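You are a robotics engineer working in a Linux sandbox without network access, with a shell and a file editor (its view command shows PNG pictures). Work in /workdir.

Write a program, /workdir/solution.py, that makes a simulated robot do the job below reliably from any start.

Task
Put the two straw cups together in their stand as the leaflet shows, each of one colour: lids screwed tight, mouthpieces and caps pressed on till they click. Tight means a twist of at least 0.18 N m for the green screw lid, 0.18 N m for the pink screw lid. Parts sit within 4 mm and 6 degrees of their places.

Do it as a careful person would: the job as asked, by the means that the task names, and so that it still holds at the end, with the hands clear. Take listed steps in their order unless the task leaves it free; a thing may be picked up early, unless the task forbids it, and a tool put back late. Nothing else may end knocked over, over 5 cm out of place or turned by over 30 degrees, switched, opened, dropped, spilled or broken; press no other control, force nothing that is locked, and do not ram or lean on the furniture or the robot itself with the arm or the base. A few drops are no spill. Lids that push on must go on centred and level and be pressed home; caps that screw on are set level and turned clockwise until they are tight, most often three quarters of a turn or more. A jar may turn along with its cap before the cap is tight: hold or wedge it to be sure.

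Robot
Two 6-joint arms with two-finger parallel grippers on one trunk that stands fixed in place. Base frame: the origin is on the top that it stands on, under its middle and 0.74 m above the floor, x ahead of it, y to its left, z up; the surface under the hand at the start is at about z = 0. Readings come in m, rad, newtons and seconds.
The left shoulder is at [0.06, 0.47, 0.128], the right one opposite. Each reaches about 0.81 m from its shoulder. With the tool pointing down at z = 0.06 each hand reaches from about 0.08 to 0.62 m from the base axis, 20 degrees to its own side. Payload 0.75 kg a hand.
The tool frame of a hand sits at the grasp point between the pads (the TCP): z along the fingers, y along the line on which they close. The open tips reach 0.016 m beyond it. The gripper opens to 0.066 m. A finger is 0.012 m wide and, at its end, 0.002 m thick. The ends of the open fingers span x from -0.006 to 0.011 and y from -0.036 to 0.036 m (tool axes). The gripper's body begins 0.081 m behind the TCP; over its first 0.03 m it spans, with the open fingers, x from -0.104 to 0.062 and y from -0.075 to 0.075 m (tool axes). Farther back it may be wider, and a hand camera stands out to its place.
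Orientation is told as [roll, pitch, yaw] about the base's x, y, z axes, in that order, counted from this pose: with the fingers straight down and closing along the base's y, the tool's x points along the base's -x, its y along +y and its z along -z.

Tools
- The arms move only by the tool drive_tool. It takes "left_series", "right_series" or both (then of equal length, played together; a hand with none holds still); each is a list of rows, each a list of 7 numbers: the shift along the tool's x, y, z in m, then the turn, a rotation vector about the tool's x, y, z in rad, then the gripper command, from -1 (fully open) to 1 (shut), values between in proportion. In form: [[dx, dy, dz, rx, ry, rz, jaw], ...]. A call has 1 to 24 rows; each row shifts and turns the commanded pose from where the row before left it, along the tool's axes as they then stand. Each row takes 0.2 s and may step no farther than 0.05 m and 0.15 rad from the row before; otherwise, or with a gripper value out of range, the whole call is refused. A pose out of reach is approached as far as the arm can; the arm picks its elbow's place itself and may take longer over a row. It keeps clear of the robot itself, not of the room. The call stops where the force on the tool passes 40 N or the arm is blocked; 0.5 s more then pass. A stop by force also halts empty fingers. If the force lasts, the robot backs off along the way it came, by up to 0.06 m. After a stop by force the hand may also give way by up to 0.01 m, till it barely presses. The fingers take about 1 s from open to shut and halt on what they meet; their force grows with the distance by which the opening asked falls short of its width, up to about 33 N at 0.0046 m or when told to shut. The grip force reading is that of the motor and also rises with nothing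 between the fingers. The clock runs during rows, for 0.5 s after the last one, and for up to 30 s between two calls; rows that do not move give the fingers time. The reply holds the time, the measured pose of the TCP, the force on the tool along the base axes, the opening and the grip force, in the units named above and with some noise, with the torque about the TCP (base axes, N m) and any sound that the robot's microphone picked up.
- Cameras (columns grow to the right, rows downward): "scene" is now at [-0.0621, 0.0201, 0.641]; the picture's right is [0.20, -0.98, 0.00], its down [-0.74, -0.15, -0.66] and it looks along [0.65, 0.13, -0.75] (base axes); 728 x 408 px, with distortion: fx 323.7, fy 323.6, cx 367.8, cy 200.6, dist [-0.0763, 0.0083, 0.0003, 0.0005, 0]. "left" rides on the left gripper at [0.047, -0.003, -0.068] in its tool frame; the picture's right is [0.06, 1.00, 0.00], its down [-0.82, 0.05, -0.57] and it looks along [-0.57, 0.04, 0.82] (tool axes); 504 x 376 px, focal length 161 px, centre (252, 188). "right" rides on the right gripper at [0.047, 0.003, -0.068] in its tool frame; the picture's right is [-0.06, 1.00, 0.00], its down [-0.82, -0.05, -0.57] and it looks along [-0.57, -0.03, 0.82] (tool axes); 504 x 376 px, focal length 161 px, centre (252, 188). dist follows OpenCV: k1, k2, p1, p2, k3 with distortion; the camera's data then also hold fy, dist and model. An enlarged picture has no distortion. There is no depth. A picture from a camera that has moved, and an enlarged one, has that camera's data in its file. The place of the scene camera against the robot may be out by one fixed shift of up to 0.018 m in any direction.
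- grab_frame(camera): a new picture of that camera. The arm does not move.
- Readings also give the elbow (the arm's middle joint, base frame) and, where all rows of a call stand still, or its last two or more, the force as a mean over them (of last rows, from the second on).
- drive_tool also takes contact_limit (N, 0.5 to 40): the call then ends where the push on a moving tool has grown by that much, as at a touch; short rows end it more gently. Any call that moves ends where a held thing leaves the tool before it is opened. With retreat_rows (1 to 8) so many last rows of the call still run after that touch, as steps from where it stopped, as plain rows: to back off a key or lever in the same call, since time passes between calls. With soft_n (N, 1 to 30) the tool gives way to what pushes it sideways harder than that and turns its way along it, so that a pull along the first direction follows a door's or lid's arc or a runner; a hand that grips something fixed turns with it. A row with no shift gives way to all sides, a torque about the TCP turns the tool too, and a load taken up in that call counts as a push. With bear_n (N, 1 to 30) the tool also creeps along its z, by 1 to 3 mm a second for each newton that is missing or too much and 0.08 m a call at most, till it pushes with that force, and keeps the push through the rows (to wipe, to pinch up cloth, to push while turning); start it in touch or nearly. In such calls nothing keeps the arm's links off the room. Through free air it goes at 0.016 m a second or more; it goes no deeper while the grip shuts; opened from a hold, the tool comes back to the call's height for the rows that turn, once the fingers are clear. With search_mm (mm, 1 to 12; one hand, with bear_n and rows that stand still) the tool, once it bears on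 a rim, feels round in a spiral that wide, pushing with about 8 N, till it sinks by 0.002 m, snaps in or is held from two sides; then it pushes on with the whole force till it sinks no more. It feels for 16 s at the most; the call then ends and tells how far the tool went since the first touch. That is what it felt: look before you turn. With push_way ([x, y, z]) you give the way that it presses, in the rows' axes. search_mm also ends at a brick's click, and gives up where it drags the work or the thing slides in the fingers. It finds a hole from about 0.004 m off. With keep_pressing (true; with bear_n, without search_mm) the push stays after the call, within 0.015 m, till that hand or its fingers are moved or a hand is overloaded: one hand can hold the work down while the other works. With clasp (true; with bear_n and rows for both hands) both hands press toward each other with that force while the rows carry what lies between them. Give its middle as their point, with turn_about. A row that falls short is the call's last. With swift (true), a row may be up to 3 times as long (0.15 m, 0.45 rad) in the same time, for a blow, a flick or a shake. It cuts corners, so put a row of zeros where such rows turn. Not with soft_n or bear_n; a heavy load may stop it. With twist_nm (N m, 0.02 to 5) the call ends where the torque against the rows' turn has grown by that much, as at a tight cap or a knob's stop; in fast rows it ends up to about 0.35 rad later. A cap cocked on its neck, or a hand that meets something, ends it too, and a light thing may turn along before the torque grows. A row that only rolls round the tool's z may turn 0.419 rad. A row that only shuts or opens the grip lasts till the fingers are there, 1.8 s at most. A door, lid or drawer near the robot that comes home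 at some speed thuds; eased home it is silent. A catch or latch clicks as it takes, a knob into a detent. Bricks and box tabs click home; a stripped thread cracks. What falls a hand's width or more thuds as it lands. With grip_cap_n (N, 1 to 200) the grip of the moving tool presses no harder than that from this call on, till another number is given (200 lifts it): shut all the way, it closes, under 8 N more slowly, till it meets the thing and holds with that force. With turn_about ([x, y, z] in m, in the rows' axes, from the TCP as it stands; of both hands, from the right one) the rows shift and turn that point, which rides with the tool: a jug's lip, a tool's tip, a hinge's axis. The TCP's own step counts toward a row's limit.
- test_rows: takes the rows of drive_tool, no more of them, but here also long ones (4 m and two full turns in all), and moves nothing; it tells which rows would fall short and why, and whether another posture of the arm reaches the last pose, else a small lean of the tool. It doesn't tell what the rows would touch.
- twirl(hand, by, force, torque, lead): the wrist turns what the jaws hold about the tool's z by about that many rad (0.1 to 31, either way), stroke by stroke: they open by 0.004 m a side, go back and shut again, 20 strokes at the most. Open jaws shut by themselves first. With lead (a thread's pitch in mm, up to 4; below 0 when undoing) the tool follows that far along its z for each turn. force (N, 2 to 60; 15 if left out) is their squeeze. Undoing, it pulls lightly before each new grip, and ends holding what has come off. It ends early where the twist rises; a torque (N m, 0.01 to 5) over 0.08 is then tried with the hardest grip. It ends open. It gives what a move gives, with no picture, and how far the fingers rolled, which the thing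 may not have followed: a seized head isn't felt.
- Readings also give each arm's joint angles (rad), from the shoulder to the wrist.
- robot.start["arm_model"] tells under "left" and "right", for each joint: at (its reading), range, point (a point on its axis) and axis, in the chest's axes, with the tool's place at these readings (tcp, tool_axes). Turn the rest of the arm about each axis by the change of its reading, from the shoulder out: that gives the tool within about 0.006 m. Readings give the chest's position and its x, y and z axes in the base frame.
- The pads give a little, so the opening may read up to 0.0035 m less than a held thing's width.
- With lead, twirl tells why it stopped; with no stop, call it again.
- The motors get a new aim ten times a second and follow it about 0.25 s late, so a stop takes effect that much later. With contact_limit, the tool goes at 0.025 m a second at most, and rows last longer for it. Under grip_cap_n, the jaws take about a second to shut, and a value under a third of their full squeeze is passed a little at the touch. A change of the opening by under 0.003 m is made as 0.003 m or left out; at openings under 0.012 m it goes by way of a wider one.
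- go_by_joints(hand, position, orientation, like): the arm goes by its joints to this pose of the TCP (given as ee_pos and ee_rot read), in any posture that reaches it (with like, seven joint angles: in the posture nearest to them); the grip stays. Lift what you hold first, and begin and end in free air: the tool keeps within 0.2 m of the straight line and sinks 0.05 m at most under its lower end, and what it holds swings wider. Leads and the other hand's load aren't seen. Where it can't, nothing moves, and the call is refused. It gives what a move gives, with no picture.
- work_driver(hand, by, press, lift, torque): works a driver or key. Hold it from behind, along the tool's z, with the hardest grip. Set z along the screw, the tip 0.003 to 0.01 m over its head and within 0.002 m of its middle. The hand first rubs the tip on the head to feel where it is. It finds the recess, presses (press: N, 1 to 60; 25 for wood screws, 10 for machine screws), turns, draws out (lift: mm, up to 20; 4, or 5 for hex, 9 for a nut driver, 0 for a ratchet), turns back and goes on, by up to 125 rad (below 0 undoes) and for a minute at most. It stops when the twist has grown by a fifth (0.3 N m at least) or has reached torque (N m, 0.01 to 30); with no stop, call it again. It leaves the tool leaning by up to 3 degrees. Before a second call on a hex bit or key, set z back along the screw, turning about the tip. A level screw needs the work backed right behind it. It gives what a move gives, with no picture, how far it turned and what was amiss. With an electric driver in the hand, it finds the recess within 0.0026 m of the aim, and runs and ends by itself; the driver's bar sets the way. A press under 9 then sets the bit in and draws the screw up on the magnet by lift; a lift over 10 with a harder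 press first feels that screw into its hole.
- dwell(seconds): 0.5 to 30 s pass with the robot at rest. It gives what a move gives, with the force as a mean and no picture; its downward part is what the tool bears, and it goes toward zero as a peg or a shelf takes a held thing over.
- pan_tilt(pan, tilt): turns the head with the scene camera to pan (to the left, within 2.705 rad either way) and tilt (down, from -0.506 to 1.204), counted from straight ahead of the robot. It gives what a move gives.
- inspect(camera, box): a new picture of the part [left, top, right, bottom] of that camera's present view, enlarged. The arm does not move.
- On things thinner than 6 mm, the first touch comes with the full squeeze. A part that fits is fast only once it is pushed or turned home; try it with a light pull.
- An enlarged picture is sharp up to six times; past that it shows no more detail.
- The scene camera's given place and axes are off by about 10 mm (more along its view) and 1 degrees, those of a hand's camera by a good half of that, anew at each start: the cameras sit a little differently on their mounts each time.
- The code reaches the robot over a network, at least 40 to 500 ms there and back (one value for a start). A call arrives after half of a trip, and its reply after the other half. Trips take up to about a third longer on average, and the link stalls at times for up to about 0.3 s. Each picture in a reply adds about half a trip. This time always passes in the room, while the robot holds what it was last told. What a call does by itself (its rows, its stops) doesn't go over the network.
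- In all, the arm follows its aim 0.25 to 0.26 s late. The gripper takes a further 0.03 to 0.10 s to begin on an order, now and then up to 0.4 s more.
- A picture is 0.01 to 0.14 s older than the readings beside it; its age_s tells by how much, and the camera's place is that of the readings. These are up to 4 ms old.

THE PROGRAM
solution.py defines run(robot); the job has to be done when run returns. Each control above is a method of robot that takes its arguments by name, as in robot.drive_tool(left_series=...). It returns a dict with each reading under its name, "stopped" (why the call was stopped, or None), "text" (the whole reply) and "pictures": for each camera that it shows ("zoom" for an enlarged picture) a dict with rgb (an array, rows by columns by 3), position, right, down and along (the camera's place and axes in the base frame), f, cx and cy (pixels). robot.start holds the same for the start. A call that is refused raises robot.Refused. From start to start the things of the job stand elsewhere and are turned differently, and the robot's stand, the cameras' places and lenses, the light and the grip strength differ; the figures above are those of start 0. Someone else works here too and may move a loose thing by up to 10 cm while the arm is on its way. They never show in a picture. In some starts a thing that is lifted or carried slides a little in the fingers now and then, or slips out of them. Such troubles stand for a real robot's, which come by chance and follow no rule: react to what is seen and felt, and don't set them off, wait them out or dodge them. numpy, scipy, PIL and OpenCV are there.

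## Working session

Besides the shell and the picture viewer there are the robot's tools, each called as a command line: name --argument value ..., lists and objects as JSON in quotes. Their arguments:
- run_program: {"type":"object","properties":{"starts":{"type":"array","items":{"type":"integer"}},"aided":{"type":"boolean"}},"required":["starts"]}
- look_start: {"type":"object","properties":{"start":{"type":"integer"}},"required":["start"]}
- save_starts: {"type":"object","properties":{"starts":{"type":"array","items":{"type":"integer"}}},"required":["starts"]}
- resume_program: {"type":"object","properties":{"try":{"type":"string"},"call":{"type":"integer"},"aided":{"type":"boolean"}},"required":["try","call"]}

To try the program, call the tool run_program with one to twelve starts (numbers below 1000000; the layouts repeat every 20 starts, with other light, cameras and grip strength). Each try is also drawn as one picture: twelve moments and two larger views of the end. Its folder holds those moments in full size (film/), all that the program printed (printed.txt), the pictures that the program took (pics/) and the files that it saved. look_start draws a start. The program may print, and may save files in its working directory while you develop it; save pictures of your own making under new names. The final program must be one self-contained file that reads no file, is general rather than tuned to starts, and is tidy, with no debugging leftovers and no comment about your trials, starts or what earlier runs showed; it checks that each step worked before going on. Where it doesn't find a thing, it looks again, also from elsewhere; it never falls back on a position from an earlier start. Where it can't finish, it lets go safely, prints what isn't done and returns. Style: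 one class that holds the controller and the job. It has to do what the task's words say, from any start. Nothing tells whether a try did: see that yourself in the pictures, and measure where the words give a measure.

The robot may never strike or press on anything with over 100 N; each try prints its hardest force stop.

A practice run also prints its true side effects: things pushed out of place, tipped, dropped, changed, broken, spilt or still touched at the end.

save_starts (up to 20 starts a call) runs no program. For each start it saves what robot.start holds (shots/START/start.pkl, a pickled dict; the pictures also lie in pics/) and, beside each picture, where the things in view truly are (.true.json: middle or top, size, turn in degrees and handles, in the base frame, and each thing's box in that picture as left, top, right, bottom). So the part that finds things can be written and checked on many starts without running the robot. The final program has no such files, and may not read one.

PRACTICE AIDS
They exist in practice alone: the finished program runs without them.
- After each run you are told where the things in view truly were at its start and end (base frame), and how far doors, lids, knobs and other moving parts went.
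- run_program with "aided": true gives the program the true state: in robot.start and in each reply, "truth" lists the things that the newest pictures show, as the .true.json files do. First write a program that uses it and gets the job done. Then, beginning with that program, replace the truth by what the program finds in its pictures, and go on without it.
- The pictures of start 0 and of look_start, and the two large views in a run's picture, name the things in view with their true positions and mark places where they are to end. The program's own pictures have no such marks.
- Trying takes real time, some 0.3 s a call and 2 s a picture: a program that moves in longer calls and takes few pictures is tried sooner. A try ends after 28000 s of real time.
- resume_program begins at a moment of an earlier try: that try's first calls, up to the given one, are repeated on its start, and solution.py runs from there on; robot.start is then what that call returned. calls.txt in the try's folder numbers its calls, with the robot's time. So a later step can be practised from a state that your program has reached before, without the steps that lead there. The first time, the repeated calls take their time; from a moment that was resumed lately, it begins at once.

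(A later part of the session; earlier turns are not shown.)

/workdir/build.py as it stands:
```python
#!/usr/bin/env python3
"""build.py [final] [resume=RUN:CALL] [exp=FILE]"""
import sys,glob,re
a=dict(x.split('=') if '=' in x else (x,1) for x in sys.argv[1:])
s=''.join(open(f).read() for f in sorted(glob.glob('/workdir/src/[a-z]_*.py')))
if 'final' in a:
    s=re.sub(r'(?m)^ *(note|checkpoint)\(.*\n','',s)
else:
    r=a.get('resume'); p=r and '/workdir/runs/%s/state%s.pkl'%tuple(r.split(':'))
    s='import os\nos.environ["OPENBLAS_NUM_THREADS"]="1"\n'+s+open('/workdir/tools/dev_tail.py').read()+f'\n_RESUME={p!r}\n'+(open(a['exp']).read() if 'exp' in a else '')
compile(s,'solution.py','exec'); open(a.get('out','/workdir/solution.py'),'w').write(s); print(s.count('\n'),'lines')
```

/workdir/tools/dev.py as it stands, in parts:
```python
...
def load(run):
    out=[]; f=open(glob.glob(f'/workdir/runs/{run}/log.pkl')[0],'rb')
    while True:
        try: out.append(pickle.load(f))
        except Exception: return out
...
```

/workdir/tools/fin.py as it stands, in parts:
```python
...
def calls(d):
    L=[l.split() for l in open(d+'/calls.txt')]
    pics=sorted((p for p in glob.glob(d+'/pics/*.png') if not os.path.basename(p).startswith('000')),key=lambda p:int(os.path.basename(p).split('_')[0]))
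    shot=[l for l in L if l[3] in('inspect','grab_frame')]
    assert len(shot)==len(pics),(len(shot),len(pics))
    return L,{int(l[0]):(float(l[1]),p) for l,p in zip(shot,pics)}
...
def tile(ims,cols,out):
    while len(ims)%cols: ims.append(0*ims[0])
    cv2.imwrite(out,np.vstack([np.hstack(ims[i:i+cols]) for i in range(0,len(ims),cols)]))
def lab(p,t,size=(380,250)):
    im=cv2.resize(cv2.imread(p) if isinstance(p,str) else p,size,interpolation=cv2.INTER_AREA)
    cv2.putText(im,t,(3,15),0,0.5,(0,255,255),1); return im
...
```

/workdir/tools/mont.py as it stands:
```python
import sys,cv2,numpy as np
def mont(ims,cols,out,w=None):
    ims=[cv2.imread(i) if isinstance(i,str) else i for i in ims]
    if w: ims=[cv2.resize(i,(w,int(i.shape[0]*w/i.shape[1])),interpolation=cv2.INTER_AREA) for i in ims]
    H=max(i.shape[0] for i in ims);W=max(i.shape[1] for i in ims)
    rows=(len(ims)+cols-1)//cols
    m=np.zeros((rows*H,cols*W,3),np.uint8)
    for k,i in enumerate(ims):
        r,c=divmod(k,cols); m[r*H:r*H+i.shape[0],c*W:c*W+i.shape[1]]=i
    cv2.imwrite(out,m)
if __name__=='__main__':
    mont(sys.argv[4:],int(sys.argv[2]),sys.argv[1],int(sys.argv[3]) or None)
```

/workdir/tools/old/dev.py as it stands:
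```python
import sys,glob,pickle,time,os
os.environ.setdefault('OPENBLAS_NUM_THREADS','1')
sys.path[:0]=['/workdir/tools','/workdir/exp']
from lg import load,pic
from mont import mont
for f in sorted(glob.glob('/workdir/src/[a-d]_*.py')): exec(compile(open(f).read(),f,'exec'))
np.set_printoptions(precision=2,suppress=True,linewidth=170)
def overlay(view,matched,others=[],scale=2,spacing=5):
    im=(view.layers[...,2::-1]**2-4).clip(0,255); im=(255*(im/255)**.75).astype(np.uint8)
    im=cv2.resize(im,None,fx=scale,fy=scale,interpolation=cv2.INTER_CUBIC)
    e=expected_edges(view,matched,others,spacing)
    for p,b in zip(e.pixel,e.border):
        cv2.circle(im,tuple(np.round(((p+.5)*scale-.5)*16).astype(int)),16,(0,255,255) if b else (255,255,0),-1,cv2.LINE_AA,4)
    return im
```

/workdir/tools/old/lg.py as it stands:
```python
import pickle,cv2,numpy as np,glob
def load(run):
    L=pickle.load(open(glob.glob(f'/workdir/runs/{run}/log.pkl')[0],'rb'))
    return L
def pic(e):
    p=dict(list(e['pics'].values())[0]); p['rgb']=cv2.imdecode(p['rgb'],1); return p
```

```bash
cd /workdir; sed -n 1350,1426p solution.py; sed -n 1686,1767p solution.py; sed -n 1939,2025p solution.py
```

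```text
    def enlarged(self, camera, corners):
        return self.robot.inspect(camera=camera, box=[int(round(c)) for c in corners])["pictures"]["zoom"]

    def overview(self):
        """One sharp picture of the whole work top."""
        told = self.robot.start["pictures"]["scene"]
        size, centre = np.array(told["rgb"].shape[1::-1]), np.array([told["cx"], told["cy"]])
        low, high = np.clip(centre + told["f"] * np.array([(-0.9, -0.36), (0.9, 0.62)]), 0, size)
        span = np.max((high - low) / size) * 0.56 * size
        picture = mosaic([self.enlarged("scene", (x, y, x + span[0], y + span[1]))
                          for x in (low[0], high[0] - span[0]) for y in (low[1], high[1] - span[1])])
        self.head = self.head or Record(pose=camera_pose(picture))
        return view_of(picture, self.head)

    def hand_view(self, arm):
        return view_of(self.robot.grab_frame(camera=arm.side)["pictures"][arm.side], arm, arm.mount)

    def close_view(self, arm, point, radius):
        """An enlarged picture round a point, by the arm's camera or, without an arm, the head's."""
        name, body, mount = (arm.side, arm, arm.mount) if arm else ("scene", self.head, pose())
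        told, local = self.robot.start["pictures"][name], apply(inverse(body.pose @ mount), point)
        depth, size = max(local[2], 0.03), np.array(told["rgb"].shape[1::-1])
        flat = local[:2] / depth
        flat *= np.polyval([*told.get("dist", (0, 0))[1::-1], 1], flat @ flat)
        half = np.clip(told["f"] * radius * norm(local) / depth ** 2, 34, size / 2)
        centre = np.clip((told["cx"], told["cy"]) + told["f"] * flat, half, size - half)
        return view_of(self.enlarged(name, np.r_[centre - half, centre + half]), body, mount)

    def other_poses(self, arm, part, prior):
        """Poses to try for a part that fits badly; a held one may have swung far between the pads."""
        steps = 7 * self.random.normal(size=(24, 7)) @ np.linalg.cholesky(inverse(prior(part))).T
        yield from (nudged(part.pose, step[:3], step[3:6]) for step in steps)
        for angle, depth in product(range(-84, 85, 12), (-7, 0, 7)) if arm.load else ():
            yield arm.pose @ pose(about(EY, angle * DEG), PAD + EZ * depth * MM) @ pose(p=-PAD) @ arm.hold

    def measure(self, arm, views, part, prior, doubt, also_free=()):
        """Fits the hand and the part to the pictures; False if they don't show the part about there.

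        prior gives the information on a part's pose at a doubt of 1.
        """
        def fit_all(reaches):
            fit([(view, marks, self.robot_in(view) + [self.leaflet]) for view in views],
                [(arm, stiffness(1.2, 0.2)), (part, prior(part) / doubt ** 2), *also_free], reaches)

        marks = self.fixtures + self.located()
        fit_all((22, 14, 8, 5, 4) if doubt > 1.5 else (9, 5, 4))
        if not borne_out(part, 0.78, 0.55):
            trials = [Record(**{**vars(part), "pose": T}) for T in self.other_poses(arm, part, prior)]
            for trial in trials:
                fit([(view, [trial], near_in(view, trial, self.scenery(view, part) + [self.leaflet]))
                     for view in views], [(trial, prior(trial) / 25)], (30, 22, 14, 8, 5, 4))
            best = max((trial for trial in [part] + trials if trial.match.total >= part.match.total / 3),
                       key=lambda trial: trial.match.worth)
            part.pose, part.squash = best.pose, best.squash
            fit_all((9, 5, 4))
        arm.base, is_seen = arm.pose @ inverse(links(arm.q)[2]), borne_out(part, 0.42 if part.upset else 0.6, 0.4)
        if arm.load:
            arm.hold = inverse(arm.pose) @ part.pose if is_seen else arm.hold
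            part.pose = arm.pose @ arm.hold
        return is_seen

    def look_at_seat(self, arm, part, doubt):
        """Measures a part at its seat, and all that is under it, from the head and the hand."""
        point = (apply(self.mate_of(part).pose, EZ * JOINTS[part.kind].mouth) + middle_of(part)) / 2
        views = [self.close_view(None, point, 0.075), self.close_view(arm, point, 0.07)]
        below = [(item, stiffness((0.4, 0.4, 0.05), (0.2, 0.2, 2)) if item.kind == CUP else stiffness(0.15, 0.1))
                 for item in self.parts if item.done and item.colour == part.colour]
        below.append((self.stand, stiffness((0.2, 0.2, 0.001), (0.001, 0.001, 0.1))))
        is_held = part is arm.load
        seen = self.measure(arm, views, part, pinched if is_held else lambda _: stiffness(1, 1.5), doubt, below)
        if not seen or part.match.count < 15 or self.off_seat(part).above < -JOINTS[part.kind].travel - 3 * MM:
            part.pose, part.seated = part.pose if is_held else None, False
            raise RuntimeError(f"the {part.name} isn't where it should be")
        part.seated = not is_held and self.is_on_seat(part)
        if not is_held and not part.seated:
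            raise RuntimeError(f"the {part.name} doesn't sit right")
        return self.off_seat(part)
            self.slide(arm, nudged(arm.pose, EZ * self.lift_for(part)), 0.4)
        return arm

    def look_at_load(self, arm):
        part = arm.load
        views = [self.close_view(camera, middle_of(part), part.shape.radius + 0.025) for camera in (None, arm)]
        if not self.measure(arm, views, part, pinched, 3):
            raise RuntimeError(f"the {part.name} isn't in the fingers as it should be")

    # ------------------------------------------------------------------------ putting it on

    def deliver(self, arm):
        """Takes the held part to its seat if this grip allows that, else to a stopover."""
        self.look_at_load(arm)
        part, errand = arm.load, arm.errand
        holds = [Record(tool=inverse(arm.hold), gap=errand.grip.held.gap, skew=0)]
        cost, tools = self.ways_to_seat(part, holds, [arm])
        if np.isfinite(cost[0, 0]) and errand.stopover is None:
            self.go_to(arm, nudged(tools[0, 0], EZ * JOINTS[part.kind].rise))
            return self.insert(arm)
        spots = [T for T in (errand.stopover, *self.stopovers(part)) if T is not None]
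        for height, T in product((2 * MM, 0.014, 0.03), spots):
            cost, tools = self.ways(part, nudged(T, EZ * height), holds, [arm])
            if np.isfinite(cost[0, 0]):
                part.misses = []
                return self.put_down(arm, nudged(tools[0, 0], -EZ * 2 * MM))
        return self.put_back(arm)

    def put_down(self, arm, tool):
        self.go_to(arm, nudged(tool, EZ * 0.05))
        with suppress(RuntimeError):  # a part that touches down early is let go there
            self.slide(arm, nudged(tool, EZ * 5 * MM), 0.3)
            self.settle(arm, tool)
        self.relax(arm)
        self.let_go(arm, arm.errand.grip.held.gap)
        self.back_off(arm)

    def put_back(self, arm):
        """Leaves the held part where it was taken, with the hand as much higher as the part now hangs lower."""
        then, now = (apply(arm.errand.tool @ hold, arm.load.shape.points)[:, 2].min()
                     for hold in (inverse(arm.errand.grip.tool), arm.hold))
        self.put_down(arm, nudged(arm.errand.tool, EZ * max(then - now, MM)))

    def hold_above_seat(self, arm, height):
        return nudged(self.seat_of(arm.load), EZ * height) @ inverse(arm.hold)

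    def lower(self, arm, height, step):
        """Lowers the held part along its mate's axis to a height above its seat, or till it is held up."""
        part, heights = arm.load, [np.inf, np.inf]
        meeting = self.off_seat(part).meeting
        for _ in range(40):
            error = apply(self.seat_of(part), meeting) + EZ * height - apply(part.pose, meeting)
            heights.append(-error[2])
            is_pressed = self.strain(arm) > 10 * MM and (arm.push > 7 or part.kind not in PUSH_FITS)
            stalled = is_pressed and heights[-3] - heights[-1] < 0.6 * step
            if heights[-1] < 0.6 * MM or stalled or arm.push > 12 or self.strain(arm) > 17 * MM:
                break
            self.creep(arm, np.r_[0.8 * error[:2], -step * (norm(error[:2]) < 1.5 * MM)])

    def insert(self, arm):
        """Centres the held part just above its mate, lowers it on and lets go."""
        part, fitting = arm.load, JOINTS[arm.load.kind]
        inside = max(fitting.entry - 5 * MM, 0)
        off = self.look_at_seat(arm, part, 3)
        for _ in range(4):
            if off.angle > 10 * DEG:
                raise RuntimeError(f"the {part.name} has turned in the fingers")
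            self.slide(arm, self.hold_above_seat(arm, fitting.entry + 12 * MM), 0.3)
            for height, step in ((fitting.entry + 3 * MM, 1.8 * MM), (inside, 1.2 * MM), (0, 2 * MM)):
                off = self.look_at_seat(arm, part, 1.5)
                if off.above > inside + 2.2 * MM and (step == 2 * MM or off.angle > 3 * DEG or off.beside > 4 * MM):
                    break
                self.lower(arm, height, step)
            else:
                self.relax(arm)
                self.let_go(arm, arm.errand.grip.held.gap)
                self.back_off(arm)
                return self.look_at_seat(arm, part, 2)
        raise RuntimeError(f"the {part.name} doesn't go on")

    # ------------------------------------------------------------------------ making it fast

    def advance(self, part):
        """One go at a part: finds it, puts it on and makes it fast."""
        holder = next((arm for arm in self.arms if arm.load), None)
        if holder:
            self.deliver(holder)
        elif part.seated:
            self.come_over(part, 0)
        else:
            self.survey()
            if part.pose is None:
                self.search(part)
            self.deliver(self.fetch(part))
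        if part.seated:
            if part.kind == CUP:
                self.take_up_riders(part)
            elif part.kind == LID:
                self.screw_on(part)
            elif part.kind in PUSH_FITS and not self.clicked:
                self.press_home(part)
            if part.kind == CAP:
                self.finish(part)
            part.done, self.clicked = True, False
            part.carrier = None if part.kind == CUP else self.named(part.colour, CUP)
        if not self.next_part():
            self.last_look()

    def last_look(self):
        """Takes a finished cup up again if it has since been upset or turned."""
        self.survey()
        for cap in (self.named(colour, CAP) for colour in COLOURS):
            if cap.done and abs(self.look_at_handles(cap.colour)) > 4 * DEG:
                cap.done, cap.setback = False, "the handles are askew"

    def recover(self, arm):
        """Brings a hand back into free air after a setback; a part that is on its mate stays there."""
        part, is_caught = arm.load, arm.shove > 20
        if is_caught:
            self.relax(arm)
        if part and not self.is_on_seat(part):
            arm.errand.failures += 1
            off, rise = self.off_seat(part), JOINTS[part.kind].rise
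            if off.beside < 0.03 and off.above < rise - 0.01:
                self.slide(arm, nudged(arm.pose, EZ * (rise - off.above)), 0.3)
            if arm.errand.failures > 2:
                self.put_back(arm)
        elif part or is_caught or room_around(arm, arm.q[None], arm.gap, self.obstacles(arm))[0] < 0.015:
            self.relax(arm)
            self.let_go(arm, arm.gap + 0.016)
            if part:
                part.seated = True
            self.back_off(arm)

    def next_part(self):
        """The first part in the leaflet's order that isn't done, unless its cup has been given up."""
        given_up = {part.colour for part in self.parts if not part.done and part.tries >= TRIES}
        return next((part for part in self.parts if not part.done and part.colour not in given_up), None)

    def assemble(self):
        while part := self.next_part():
            part.tries += 1
            try:
                self.advance(part)
            except Exception as setback:
                print(f"Setback: {setback}.")
                part.setback = setback
                for arm in self.arms:
                    with suppress(RuntimeError):
                        self.recover(arm)

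    def run(self):
        try:
            self.prepare()
            self.assemble()
        except Exception as setback:
            print(f"Can't go on: {setback}.")
        for arm in self.arms:
            with suppress(RuntimeError):
                if arm.load:
                    self.put_back(arm)
                self.park(arm)
        for part in self.parts:
            if not part.done:
                print(f"Not done: the {part.name} ({part.setback}).")


def run(robot):
    StrawCupJob(robot).run()
```

```bash
cd /workdir; cat tools/dev_tail.py; cat tools/t20.py; cat tools/n.sh; ./build.py
```

```text
# ============================================================================ development wrapper
import os as _os, pickle as _pickle, time as _time, traceback as _traceback
np.set_printoptions(precision=2, suppress=True, linewidth=200)
cv2.setNumThreads(1)
_D = Record(log=None, text=None, calls=0, shots=0, time=0, job=None)


def _fmt(a):
    if isinstance(a, (float, np.floating)): return f"{a:.2f}"
    if isinstance(a, (list, tuple)): return "(" + " ".join(map(_fmt, a)) + ")"
    return str(a)


def overlay(view, matched, others=[], scale=2, spacing=6):
    im = (view.layers[..., 2::-1] ** 2 - 4).clip(0, 255); im = (255 * (im / 255) ** .75).astype(np.uint8)
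    im = cv2.resize(im, None, fx=scale, fy=scale, interpolation=cv2.INTER_CUBIC)
    e = expected_edges(view, matched, others, spacing)
    for p, b in zip(e.pixel, e.border):
        cv2.circle(im, tuple(np.round(((p + .5) * scale - .5) * 16).astype(int)), 14, (0, 255, 255) if b else (255, 255, 0), -1, cv2.LINE_AA, 4)
    return im


def note(tag, *args):
    if args and hasattr(args[0], "layers"):
        _D.shots += 1
        if _D.text: cv2.imwrite(f"o{_D.shots:03d}_{tag}.jpg", overlay(*args, scale=1 if args[0].size[0] > 600 else 1.5), [1, 85])
        args = (f"o{_D.shots:03d}",)
        return
    print(f"[{_D.calls} o{_D.shots}]", tag, *map(_fmt, args), file=_D.text, flush=True)


def checkpoint(job):
    if _D.text:
        _pickle.dump({k: v for k, v in vars(job).items() if k != "robot"}, open(f"state{_D.calls}.pkl", "wb"))
    note("checkpoint", _D.time)


def _forms():
    return {**{k: v for k, v in globals().items() if isinstance(v, Record) and hasattr(v, "cones")}, **SHAPES}


class _Pack(_pickle.Pickler):
    def persistent_id(self, x):
        return self.names.get(id(x))


def _dump_measure(job, arm, views, *rest):
    pack = _Pack(_D.measures)
    pack.names = {id(v): k for k, v in _forms().items()}
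    pack.names.update({id(v.layers): k - len(views) + 1 for k, v in enumerate(views)})
    pack.names[id(rest[1])] = rest[1].__name__
    _pickle.dump((_D.calls, rest[0].name), _D.measures)
    pack.dump(({k: v for k, v in vars(job).items() if k not in ("robot", "reply")}, arm, views, *rest))
    _D.measures.flush()
    return _measure(job, arm, views, *rest)


_measure = StrawCupJob.measure


def _refresh(job):
    fresh = StrawCupJob(job.robot)
    for part, new in zip(job.parts + job.arms, fresh.parts + fresh.arms):
        for k, v in vars(new).items(): vars(part).setdefault(k, v)
    for part in job.parts: part.shape = SHAPES[part.kind]
    job.furnish()
    for k, v in vars(fresh).items(): vars(job).setdefault(k, v)


class _Logged:
    def __init__(self, robot, start):
        self._robot, self.start, self.Refused = robot, start, robot.Refused
        self._keep("start", {}, start)

    def _keep(self, name, args, reply):
        r = dict(reply)
        r["pictures"] = {c: {**p, "rgb": cv2.imencode(".png", p["rgb"])[1]} for c, p in reply["pictures"].items()}
        _pickle.dump((name, args, r), _D.log); _D.log.flush()

    def __getattr__(self, name):
        def call(**args):
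            reply = getattr(self._robot, name)(**args)
            _D.calls += 1; _D.time = reply.get("time", _D.time)
            self._keep(name, args, reply)
            if reply.get("heard"): note("HEARD", reply["heard"])
            return reply
        return call


def run(robot):
    _D.log, _D.text = open("log.pkl", "wb"), open("notes.txt", "w")
    _D.measures, StrawCupJob.measure = open("measures.pkl", "wb"), _dump_measure
    try:
        if robot.start["time"] > 1 and _RESUME:
            start = _pickle.load(open(_os.path.dirname(_RESUME) + "/log.pkl", "rb"))[2]
            for p in start["pictures"].values(): p["rgb"] = cv2.imdecode(p["rgb"], 1)
            job = StrawCupJob(_Logged(robot, start))
            vars(job).update(_pickle.load(open(_RESUME, "rb")))
            _D.calls = int(_os.path.basename(_RESUME)[5:-4])
            _refresh(job)
            StrawCupJob.prepare = lambda self: None
        else:
            job = StrawCupJob(_Logged(robot, robot.start))
        (_experiment if "_experiment" in globals() else StrawCupJob.run)(job)
    except Exception:
        note("CRASH", _traceback.format_exc()); print(_traceback.format_exc()[-100:])
    note("cpu", _time.process_time(), "sim", _D.time)
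from dev import *
L=load(sys.argv[1])
for a in sys.argv[2:]:
    lo,hi=map(int,a.split('-'))
    for i in range(lo,hi+1):
        n,k,r=L[i]
        if n!='drive_tool': print(i,n); continue
        s='left' if 'left_series' in k else 'right'
        print(i,len(k[s+'_series']),'t%.1f'%r['time'],np.array(r[s+'_ee_pos'])*1e3,r[s+'_contact_force'],'gap %.1f'%(r[s+'_finger_gap']*1e3),'sq',r[s+'_grasp_force'],{x:y for x,y in k.items() if 'series' not in x},r['stopped'],r.get('heard'))
#!/bin/bash
# n.sh RUN FROM TO [exclude-regex]
sed 's/  */ /g' /workdir/runs/$1/notes.txt | awk -F'[[ ]' -v a=$2 -v b=$3 '!/^\[/ || ($2>=a && $2<=b)' | grep -Ev "${4:-settle|slid|lower}" | cut -c1-170
2160 lines
```

run_program --starts '[608,607]' --aided true

```text
start 608: the program ran to its end; ended at 1227 s after 891 calls; force stops 0; side effects: none; picture: runs/058_start608/film.png
truly, at the start (base frame, m): green cup middle [0.105, 0.144, 0.046], turned -148.0 degrees; green handle ring middle [0.446, 0.407, 0.024], turned -65.0 degrees; green valve straw middle [0.363, 0.434, 0.021], turned 6.0 degrees; pink cup middle [0.079, -0.113, 0.028], turned 87.0 degrees; pink handle ring middle [0.388, -0.235, 0.039], turned -90.0 degrees; pink valve straw middle [0.485, -0.253, 0.057], turned -62.0 degrees; green screw lid middle [0.287, 0.243, 0.023], turned 23.0 degrees; green mouthpiece middle [0.313, -0.128, 0.017], turned 143.0 degrees; green dust cap middle [0.427, 0.051, 0.031], turned 156.0 degrees; pink screw lid middle [0.225, -0.24, 0.023], turned -90.0 degrees; pink mouthpiece middle [0.205, -0.18, 0.017], turned 73.0 degrees; pink dust cap middle [0.404, -0.06, 0.031], turned 119.0 degrees; white cup stand middle [0.31, 0.05, 0.024], turned -90.0 degrees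; straw cup board middle [0.31, 0.05, 0.044], turned -90.0 degrees; straw cup leaflet middle [0.59, 0.061, 0.133], turned -91.0 degrees
truly, at the end (base frame, m): green cup middle [0.309, 0.118, 0.065], turned -126.0 degrees; green handle ring middle [0.308, 0.118, 0.074], turned -91.0 degrees; pink cup middle [0.309, -0.019, 0.065], turned -24.0 degrees; pink handle ring middle [0.309, -0.019, 0.074], turned -90.0 degrees; green screw lid middle [0.309, 0.118, 0.111], turned -174.0 degrees; green dust cap middle [0.309, 0.118, 0.145], turned 22.0 degrees; pink screw lid middle [0.309, -0.019, 0.111], turned 7.0 degrees; pink dust cap middle [0.309, -0.019, 0.145], turned 163.0 degrees; yellow t-shirt middle [0.285, 0.668, 0.032], its own corners (two of the hem, then the upper outer ends) [[0.29, 0.589, 0.001], [0.282, 0.661, 0.001], [0.384, 0.717, 0.001], [0.209, 0.613, 0.001]], the middle of its top edge [0.309, 0.752, 0.005], 21% lying open
Setback: the pink handle ring has slipped out.

start 607: the program ran to its end; ended at 1048 s after 905 calls; force stops 0; side effects: none; picture: runs/058_start607/film.png
truly, at the start (base frame, m): green cup middle [0.461, 0.121, 0.055], turned -112.0 degrees; green handle ring middle [0.403, 0.243, 0.033], turned -16.0 degrees; green valve straw middle [0.186, 0.091, 0.057], turned 85.0 degrees; pink cup middle [0.227, -0.291, 0.055], turned -124.0 degrees; pink handle ring middle [0.438, -0.385, 0.039], turned -90.0 degrees; pink valve straw middle [0.464, -0.207, 0.025], turned -107.0 degrees; green screw lid middle [0.28, 0.113, 0.023], turned -124.0 degrees; green mouthpiece middle [0.452, -0.144, 0.017], turned 95.0 degrees; green dust cap middle [0.246, 0.007, 0.031], turned 167.0 degrees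; pink screw lid middle [0.275, -0.39, 0.023], turned -90.0 degrees; pink mouthpiece middle [0.53, -0.273, 0.008], turned -150.0 degrees; pink dust cap middle [0.477, -0.066, 0.031], turned 132.0 degrees; white cup stand middle [0.36, -0.1, 0.024], turned -90.0 degrees; straw cup board middle [0.36, -0.1, 0.044], turned -90.0 degrees; straw cup leaflet middle [0.642, -0.082, 0.133], turned -91.0 degrees
truly, at the end (base frame, m): green cup middle [0.36, -0.033, 0.065], turned -103.0 degrees; green handle ring middle [0.361, -0.032, 0.074], turned -90.0 degrees; pink cup middle [0.361, -0.169, 0.065], turned -121.0 degrees; pink handle ring middle [0.362, -0.169, 0.074], turned -90.0 degrees; green screw lid middle [0.36, -0.033, 0.111], turned 60.0 degrees; green dust cap middle [0.36, -0.033, 0.145], turned 40.0 degrees; pink screw lid middle [0.361, -0.169, 0.111], turned 113.0 degrees; pink mouthpiece middle [0.361, -0.168, 0.146], turned -47.0 degrees; pink dust cap middle [0.361, -0.169, 0.145], turned -5.0 degrees; yellow t-shirt middle [0.336, 0.518, 0.032], its own corners (two of the hem, then the upper outer ends) [[0.34, 0.439, 0.001], [0.332, 0.511, 0.001], [0.434, 0.567, 0.001], [0.259, 0.463, 0.001]], the middle of its top edge [0.359, 0.602, 0.005], 21% lying open
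```

```bash
cd /workdir; cd tools; grep -n "plan pink mouth\|plan green dust" ../runs/058_start608/notes.txt | cut -c1-120; cat dev.py; ls ../runs/058_start608/state*; sed -n 1176,1268p ../final_v3.py
```

```text
597:[671 o160] plan pink mouthpiece right 1.25 0.30 0.55 0.71 tilt 21.27 70.00  17.00 30.00 0
665:[744 o179] plan green dust cap left 0.59 0.00 0.25 0.34 tilt 38.67 50.00  44.40 57.40 0
import sys,glob,pickle,time,os,json
os.environ.setdefault('OPENBLAS_NUM_THREADS','1')
sys.path[:0]=['/workdir/tools']
from mont import mont
for f in sorted(glob.glob('/workdir/src/[a-z]_*.py'))+['/workdir/tools/dev_tail.py']: exec(compile(open(f).read(),f,'exec'))
U=np.repeat([MM,DEG],3)
def load(run):
    out=[]; f=open(glob.glob(f'/workdir/runs/{run}/log.pkl')[0],'rb')
    while True:
        try: out.append(pickle.load(f))
        except Exception: return out
def dec(r): return {**r,'pictures':{c:{**p,'rgb':cv2.imdecode(p['rgb'],1)} for c,p in r['pictures'].items()}}
class Replay:
    """Plays a log back; skips ahead to the next call of the asked name."""
    Refused=KeyError
    def __init__(s,run,at=0): s.L=load(run); s.start=dec(s.L[0][2]); s.i=at
    def __getattr__(s,name):
        def call(**k):
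            s.i+=1
            while s.L[s.i][0]!=name: s.i+=1
            _D.calls=s.i; return dec(s.L[s.i][2])
        return call
def restore(run,call,first=0):
    job=StrawCupJob(Replay(run,call-first)); vars(job).update(pickle.load(open(f'/workdir/runs/{run}/state{call}.pkl','rb')))
    _refresh(job)
    return job
class Fake:
    """Ideal arms without pictures."""
    Refused=KeyError
    def __init__(s,start):
        s.start=start; s.r=dict(start); s.n=0
    def drive_tool(s,**k):
        from scipy.spatial.transform import Rotation as Ro
        for h in SIDES:
            rows=k.get(h+'_series')
            if not rows: continue
            assert len(rows)<=24
            T=pose(Ro.from_euler('xyz',s.r[h+'_ee_rot']).as_matrix()@DOWN,s.r[h+'_ee_pos'])
            for r in rows:
                assert norm(r[:3])<=.05 and norm(r[3:6])<=.15,r
                T=T@pose(rot(r[3:6]),r[:3])
            s.n+=len(rows)*.2+.7
            s.r={**s.r,h+'_ee_pos':T[:3,3],h+'_ee_rot':Ro.from_matrix(T[:3,:3]@DOWN).as_euler('xyz'),h+'_finger_gap':.033*(1-r[6]),'stopped':None}
        return s.r
def layout(n):
    d,im,v=pickle.load(open(f'/workdir/shots/L{n}.pkl','rb')); j=StrawCupJob.__new__(StrawCupJob); vars(j).update(d); return j,im,v
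def measures(run,want=lambda call,name:True):
    """Yields (call, job, args) of each logged measure()."""
    L=load(run); f=open(f'/workdir/runs/{run}/measures.pkl','rb'); forms={**_forms(),'WALL':WALLS,'pinched':pinched,'lying':lying,'<lambda>':lambda _:stiffness(1,1.5)}
    first=int(open(f'/workdir/runs/{run}/notes.txt').read().split()[0][1:]); first=first if first>45 else 0
    class Un(pickle.Unpickler):
        def persistent_load(s,k): return forms[k] if isinstance(k,str) else k
    while True:
        try: call,name=pickle.load(f); d,*args=Un(f).load()
        except EOFError: return
        if not want(call,name): continue
        if not callable(args[3]): args[3]=pinched if args[0].load else forms['<lambda>'] if len(args)>5 else lying
        for v in args[1]:
            n,k,r=L[call-first+v.layers]; v.layers=view_of(dec(r)['pictures']['zoom' if n=='inspect' else k['camera']],None).layers
        j=StrawCupJob.__new__(StrawCupJob); vars(j).update(d); yield call,j,args
../runs/058_start608/state103.pkl
../runs/058_start608/state158.pkl
../runs/058_start608/state212.pkl
../runs/058_start608/state225.pkl
../runs/058_start608/state274.pkl
../runs/058_start608/state313.pkl
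../runs/058_start608/state353.pkl
../runs/058_start608/state414.pkl
../runs/058_start608/state470.pkl
../runs/058_start608/state49.pkl
../runs/058_start608/state525.pkl
../runs/058_start608/state587.pkl
../runs/058_start608/state645.pkl
../runs/058_start608/state666.pkl
../runs/058_start608/state720.pkl
../runs/058_start608/state739.pkl
../runs/058_start608/state784.pkl
../runs/058_start608/state806.pkl
../runs/058_start608/state859.pkl
    def seat_of(self, part):
        """The part's pose when assembled, turned as little as possible from its present one."""
        fitting, T = JOINTS[part.kind], part.pose
        R = swing(T[:3, 2], EZ) @ T[:3, :3]
        if part.kind == RING:
            R = self.board.pose[:3, :3] @ about(EZ, np.copysign(np.pi / 2, T[:3, 0] @ self.board.pose[:3, 1]))
        return pose(R, apply(self.mate_of(part).pose, EZ * fitting.mouth) + EZ * (fitting.height - fitting.mouth))

    def off_seat(self, part):
        """How far the part is beside and above its seat, and by what angle it is turned from it."""
        fitting = JOINTS[part.kind]
        meeting = pose(p=EZ * max(fitting.mouth - fitting.height - fitting.entry, 0))
        error = difference(part.pose @ meeting, self.seat_of(part) @ meeting)
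        return Record(beside=norm(error[:2]), above=error[2], angle=norm(error[3:] * (1, 1, 0.4)),
                      meeting=meeting[:3, 3])

    def is_on_seat(self, part):
        """Whether the part sits on its mate; a push fit does so as soon as it has been entered."""
        off, fitting = self.off_seat(part), JOINTS[part.kind]
        angle, above = (15 * DEG, fitting.entry - 2.5 * MM) if part.kind in PUSH_FITS else (4 * DEG, 2.5 * MM)
        return off.beside < 3 * MM and off.angle < angle and off.above < above

    def suppose_seated(self, part):
        """Has a lost part looked for on its mate first."""
        part.pose = pose()
        part.pose, part.seated = self.seat_of(part), True

    def restack(self, cup):
        """Supposes the parts that are fast on a cup to be at their places, and returns them."""
        riders = [part for part in self.parts if part.carrier is cup]
        for part in riders:
            self.suppose_seated(part)
            part.pose = nudged(part.pose, -EZ * JOINTS[part.kind].travel)
        return riders

    def lift_for(self, part):
        """How far the part has to be lifted to come free of whatever it may stand in."""
        return max(0.05, JOINTS[part.kind].rise * (tilt_of(part.pose) < 30 * DEG))

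    # ------------------------------------------------------------------------ moving

    def read(self, reply):
        self.reply = reply
        self.clicked |= any(sound in str(reply.get("heard")) for sound in ("snap", "click"))
        for arm in self.arms:
            roll, pitch, yaw = reply[f"{arm.side}_ee_rot"]
            arm.reading = joints_for(pose(about(EZ, yaw) @ about(EY, pitch) @ about(EX, roll) @ DOWN,
                                          reply[f"{arm.side}_ee_pos"] - arm.shoulder))
            arm.q = arm.reading + arm.offsets
            arm.pose = arm.base @ links(arm.q)[2]
            gap, force = reply[f"{arm.side}_finger_gap"], reply[f"{arm.side}_contact_force"]
            arm.push, arm.shove, arm.squeeze = force[2], np.hypot(*force[:2]), reply[f"{arm.side}_grasp_force"]
            arm.twist = -links(arm.reading)[2][:3, 2] @ reply[f"{arm.side}_torque"]
            if arm.load:
                arm.load.pose = arm.pose @ arm.hold
                arm.load.squash = np.clip(arm.load.squash + (arm.gap - gap) / arm.errand.grip.width, 0,
                                          14 * JOINTS[arm.load.kind].give)
            arm.gap = gap

    def play(self, arm, tools, **options):
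        """Orders the tool through poses given from the shoulder, as the readings count them."""
        tools = np.array([*tools, tools[-1]])
        for chunk in np.array_split(tools, -(-len(tools) // 24)):
            rows = [[*map(float, np.r_[step[:3, 3], rotvec(step), arm.jaw])]
                    for step in inverse(np.array([arm.order, *chunk[:-1]])) @ chunk]
            pushed, shoved = arm.push, arm.shove
            try:
                self.read(self.robot.drive_tool(**{f"{arm.side}_series": rows}, **options))
            except self.robot.Refused as refusal:
                arm.order = links(arm.reading)[2]
                raise RuntimeError(f"the {arm.side} arm refused: {refusal}") from refusal
            arm.order = chunk[-1]
            gave_way = arm.push < min(pushed - 15, 12) and self.strain(arm) > 0.025
            fell_short = gave_way or "out of reach" in self.reply["text"]
            stopped = self.reply["stopped"] or fell_short and f"the {arm.side} arm hasn't followed"
            if stopped:
                arm.order = links(arm.reading)[2]
            if arm.load and (arm.gap < 0.45 * arm.errand.grip.width or stopped and arm.squeeze < 2):
                self.lose(arm)
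            if stopped and (arm.load or "left the tool" not in stopped):
                raise RuntimeError(stopped)
            if arm.shove > max(shoved + 2, 23):
                raise RuntimeError(f"the {arm.side} hand has met something")

    def lose(self, arm):
        part, arm.load = arm.load, None
        part.squash, part.carrier = 0, None
        if self.off_seat(part).beside < 0.04:
            self.suppose_seated(part)
        else:
            part.pose = None
        raise RuntimeError(f"the {part.name} has slipped out")
```

```bash
cd /workdir/tools; ./n.sh 058_start608 671 715; python3 - <<'E'
from fin import *
L,P=calls('/workdir/runs/057_start608')
ims=[lab(P[n][1],f'#{n}',(640,400)) for n in (687,688,780,781)]
tile(ims,2,'/tmp/c.jpg')
E
sed -n 1496,1520p ../final_v3.py; sed -n 1524,1555p ../final_v3.py; sed -n 1640,1687p ../final_v3.py
```

```text
[671 o159] stand [-0.22 0.05 -0. -0. -0. 0.04]
[671 o160] plan pink mouthpiece right 1.25 0.30 0.55 0.71 tilt 21.27 70.00 17.00 30.00 0
[674 o162] measure [ 0.05 -0.12 0.29 -0.09 0.23 0.03] pink mouthpiece 1.00 64 0.89 19 
[674 o162] pick moved [-0.37 0.17 0.39 -0.49 -1.69 0.03] 5.66 5.93
[679 o162] gripped 10.20 17.00 10.70
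[682 o164] measure [ 0.62 0.17 0.59 -0.08 0.22 0.05] pink mouthpiece 1.00 61 0.62 26 
[682 o164] in hand [-0.5 0.12 -0.54 1.43 3.9 -0.27] 32.78
[686 o166] measure [ 0.47 0.65 0.36 -0.16 0.11 -0.03] pink mouthpiece 1.00 37 0.92 13 
[686 o166] off pink mouthpiece [ 1.44 0.72 34.17] 1.11 31.04 mate [ 0.37 -69.67 31.37] 0.51
[689 o168] measure [ 0.39 0.68 -0.42 -0.24 0.16 -0.02] pink mouthpiece 0.97 34 0.95 19 
[689 o168] off pink mouthpiece [-0.06 0.95 25.36] 0.36 0.00 mate [ 0.23 -69.63 31.15] 0.55
[696 o170] measure [ 0.44 0.72 0.35 -0.1 0.13 0.06] pink mouthpiece 1.00 31 0.89 19 
[696 o170] off pink mouthpiece [-0.58 -0.53 17.9 ] 0.57 0.00 mate [ 0.09 -69.72 31.13] 0.64
[707 o172] measure [ 0.48 0.76 -0.1 -0.08 0.11 -0.06] pink mouthpiece 1.00 26 0.95 19 
[707 o172] off pink mouthpiece [ 0.4 -0.04 8.67] 0.54 0.00 mate [ 0.09 -69.67 31.13] 0.68
    def sighting(self, arm, reach):
        """Joint readings, the hand camera's true pose and its weights."""
        view, marks = self.hand_view(arm), self.fixtures + self.located()
        shift = best_shift(view, marks, finger_things(arm), reach)
        spot, eye = project(view, self.board.pose[:3, 3])[0].clip(80, 300), pose(p=eye_of(view)[:3, 3])
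        arm.pose = eye @ pose(swing(rays(view, spot + shift), rays(view, spot))) @ inverse(eye) @ arm.pose
        doubt = fit([(view, marks, self.robot_in(view))], [(arm, stiffness(20, 4))], (16, 12, 8, 5, 3), 8)
        if sum(m.match.count for m in marks) <= 0.5 * sum(m.match.total for m in marks):
            raise RuntimeError("the picture is unclear")
        doubt += inverse(stiffness(0.5, 0.12))
        return arm.reading, eye_of(view), inverse(np.linalg.cholesky(doubt[:6, :6]))

    def learn_arm(self, arm):
        """Looks at the work from several postures to learn where the hand and its camera truly are."""
        sightings = []
        for q in viewing_postures(arm, self.board.pose[:3, 3], self.obstacles(arm), self.random):
            with suppress(RuntimeError):
                self.travel(arm, q)
                sightings.append(self.sighting(arm, 36 if len(sightings) < 3 else 15))
                calibrate(arm, sightings)
            self.read(self.reply)
        self.park(arm)
        if len(sightings) < 4:
            raise RuntimeError(f"the {arm.side} hand's camera doesn't show the work")

    def survey(self):
        """Looks at the whole top: whether the stand and the cups have moved, and where the loose parts are."""
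        for arm in self.arms:
            self.park(arm)
        view = self.overview()
        stacked = [self.stand] + [self.named(colour, "socket") for colour in COLOURS] + [
            part for part in self.parts if part.seated]
        body = Record(pose=self.stand.pose)
        copies = [Record(**{**vars(item), "carrier": body}) for item in stacked]
        fit([(view, copies, self.scenery(view, *stacked))], [(body, stiffness((5, 5, 1e-3), (1e-3, 1e-3, 2)))],
            (22, 14, 8, 4, 3))
        if norm(difference(body.pose, self.stand.pose) * (1, 1, 0, 0, 0, 0.07)) > 1.5 * MM:
            for item, copy in zip(stacked, copies):
                item.pose = copy.pose
        for colour in COLOURS:
            self.check_standing(view, self.named(colour, CUP))
        self.take_stock(view, self.loose_parts())

    def check_standing(self, view, cup):
        """Has a cup that no longer stands in its socket set up anew, in one piece with what is on it."""
        stack = [part for part in self.parts if part.colour == cup.colour and part.done and part.kind != RING]
        place = covered(view, stack) > 0.5
        if -evidence(view, cup.colour, self.robot_in(view))[place].clip(None, 0).sum() <= 0.08 * place.sum():
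            return
        stack = [cup] + self.restack(cup)
        cup.shape = shape(*(Record(profile=part.shape.core.profile, frame=inverse(cup.pose) @ part.pose)
                            for part in stack))
        cup.upset = True
        for part in stack:
            part.pose, part.seated, part.done, part.setback = None, False, False, "the cup was upset"
        raise RuntimeError(f"the {cup.name} has been upset")

    def look_at_loose(self, arm, part):
        """Measures a loose part from the head and the hand; where it fits badly, it is sought anew."""
        spot = middle_of(part)
        views = [self.close_view(None, spot, part.shape.radius + 0.03), self.hand_view(arm)]
        self.measure(arm, views, part, lying, 1.5)
        for rival in [] if borne_out(part, 0.95, 0.7) else self.find(views[1], [part]):
            fit([(view, [rival], self.scenery(view, part)) for view in views], [(rival, lying(rival))])
            if rival.match.worth > part.match.worth + 5:
                part.pose, part.match = rival.pose, rival.match
        if not borne_out(part, 0.55 if part.upset else 0.72, 0.2):
            part.pose = None
            part.ghosts.append(spot)
            raise RuntimeError(f"the {part.name} is gone")

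    def aim(self, errand):
        """Brings the open hand before the part and corrects the errand's tool pose; False if the part has moved."""
        part, arm, before = errand.part, errand.arm, errand.part.pose
        arm.jaw = jaw_for(errand.grip.gap)
        with kept_on_failure(part.dead_ends, errand.tool):
            self.go_to(arm, errand.tool @ pose(p=-EZ * BACK_OFF))
        self.look_at_loose(arm, part)
        tool = spun_like(part, before) @ inverse(before) @ errand.tool
        moved = difference(tool, errand.tool)
        planned, room = room_around(arm, joints_for(inverse(arm.base) @ [errand.tool, tool]), errand.grip.gap,
                                    self.obstacles(arm, part))
        errand.tool = tool
        return norm(moved[:3]) < 9 * MM and norm(moved[3:]) < 12 * DEG and room > min(planned - 1.5 * MM, MARGIN)

    def reach_for(self, errand):
        for back, speed in ((0.02, 0.5), (0.005, 0.25)):
            target = errand.tool @ pose(p=-EZ * back)
            self.slide(errand.arm, target, speed)
            if (inverse(errand.arm.pose) @ target)[2, 3] > 9 * MM:
                raise RuntimeError(f"something is in the way to the {errand.part.name}")
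        self.settle(errand.arm, nudged(errand.tool, EZ * MM))

    def pick(self, errand):
        part, arm, grip = errand.part, errand.arm, errand.grip
        with kept_on_failure(part.dead_ends, errand.tool):
            self.reach_for(errand)
        self.set_gap(arm, 0, grip_cap_n=JOINTS[part.kind].squeeze)
        with kept_on_failure(part.misses, grip.width):
            if not 0.5 * grip.width < arm.gap < grip.width + (9 if part.upset else 3) * MM:
                raise RuntimeError(f"the fingers missed the {part.name}")
            arm.load, arm.hold, arm.errand, part.carrier = part, inverse(grip.held.tool), errand, arm
            part.squash = np.clip(1 - (arm.gap + 1.3 * MM) / grip.width, 0, 14 * JOINTS[part.kind].give)
            self.slide(arm, nudged(arm.pose, EZ * self.lift_for(part)), 0.4)
        return arm
```

View /tmp/c.jpg

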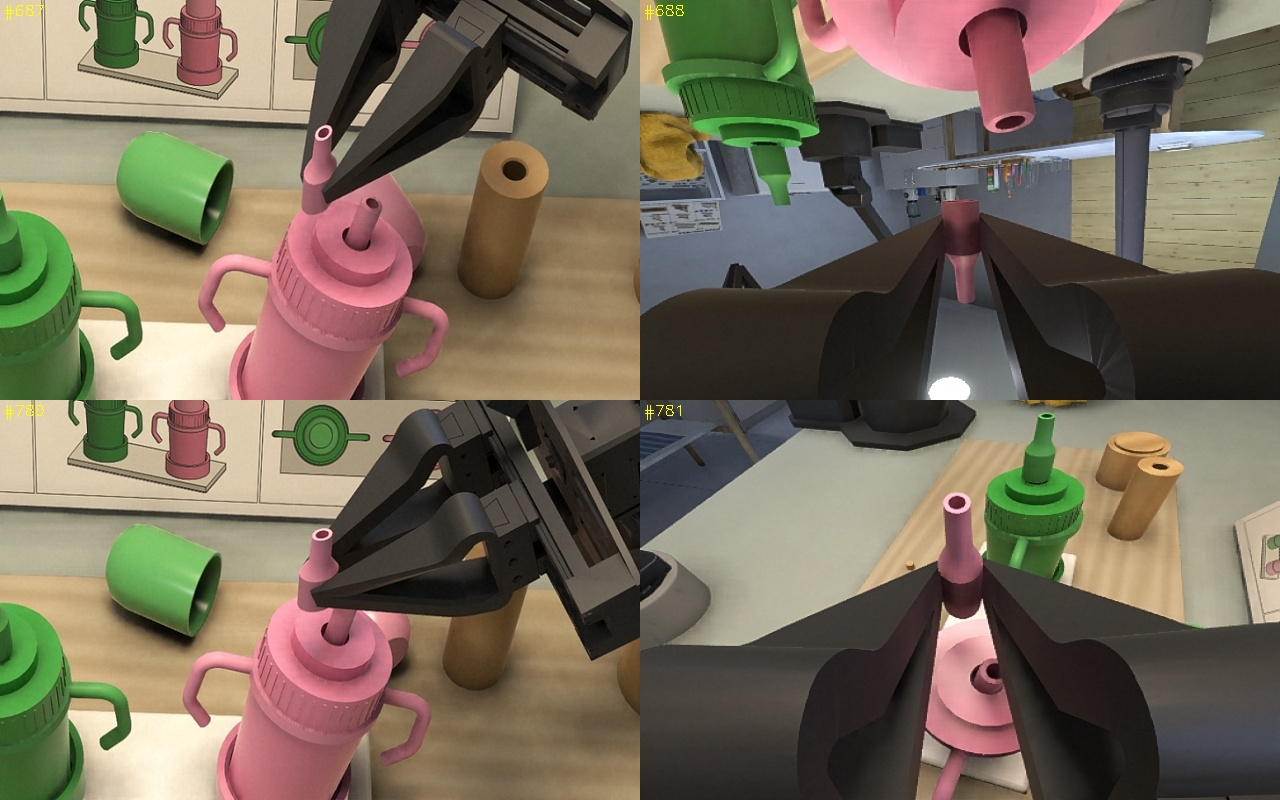

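```bash
cd /workdir; cd tools; python3 - <<'E'
from fin import *
L,P=calls('/workdir/runs/057_start608')
ns=[n for n in P if 560<=n<=673]
print(ns)
sc=[n for n in ns if json.load(open(P[n][1][:-4]+'.json'))['position'][2]>0.55 and n not in (585,586,588,670,671,673)]
ims=[lab(P[n][1],f'#{n} {P[n][0]:.0f}s',(400,224)) for n in sc]
tile(ims,4,'/tmp/c.jpg')
E
```

```text
[577, 579, 582, 583, 585, 586, 587, 588, 590, 591, 597, 598, 601, 602, 604, 605, 611, 612, 620, 621, 635, 636, 640, 641, 643, 644, 670, 671, 672, 673]
```

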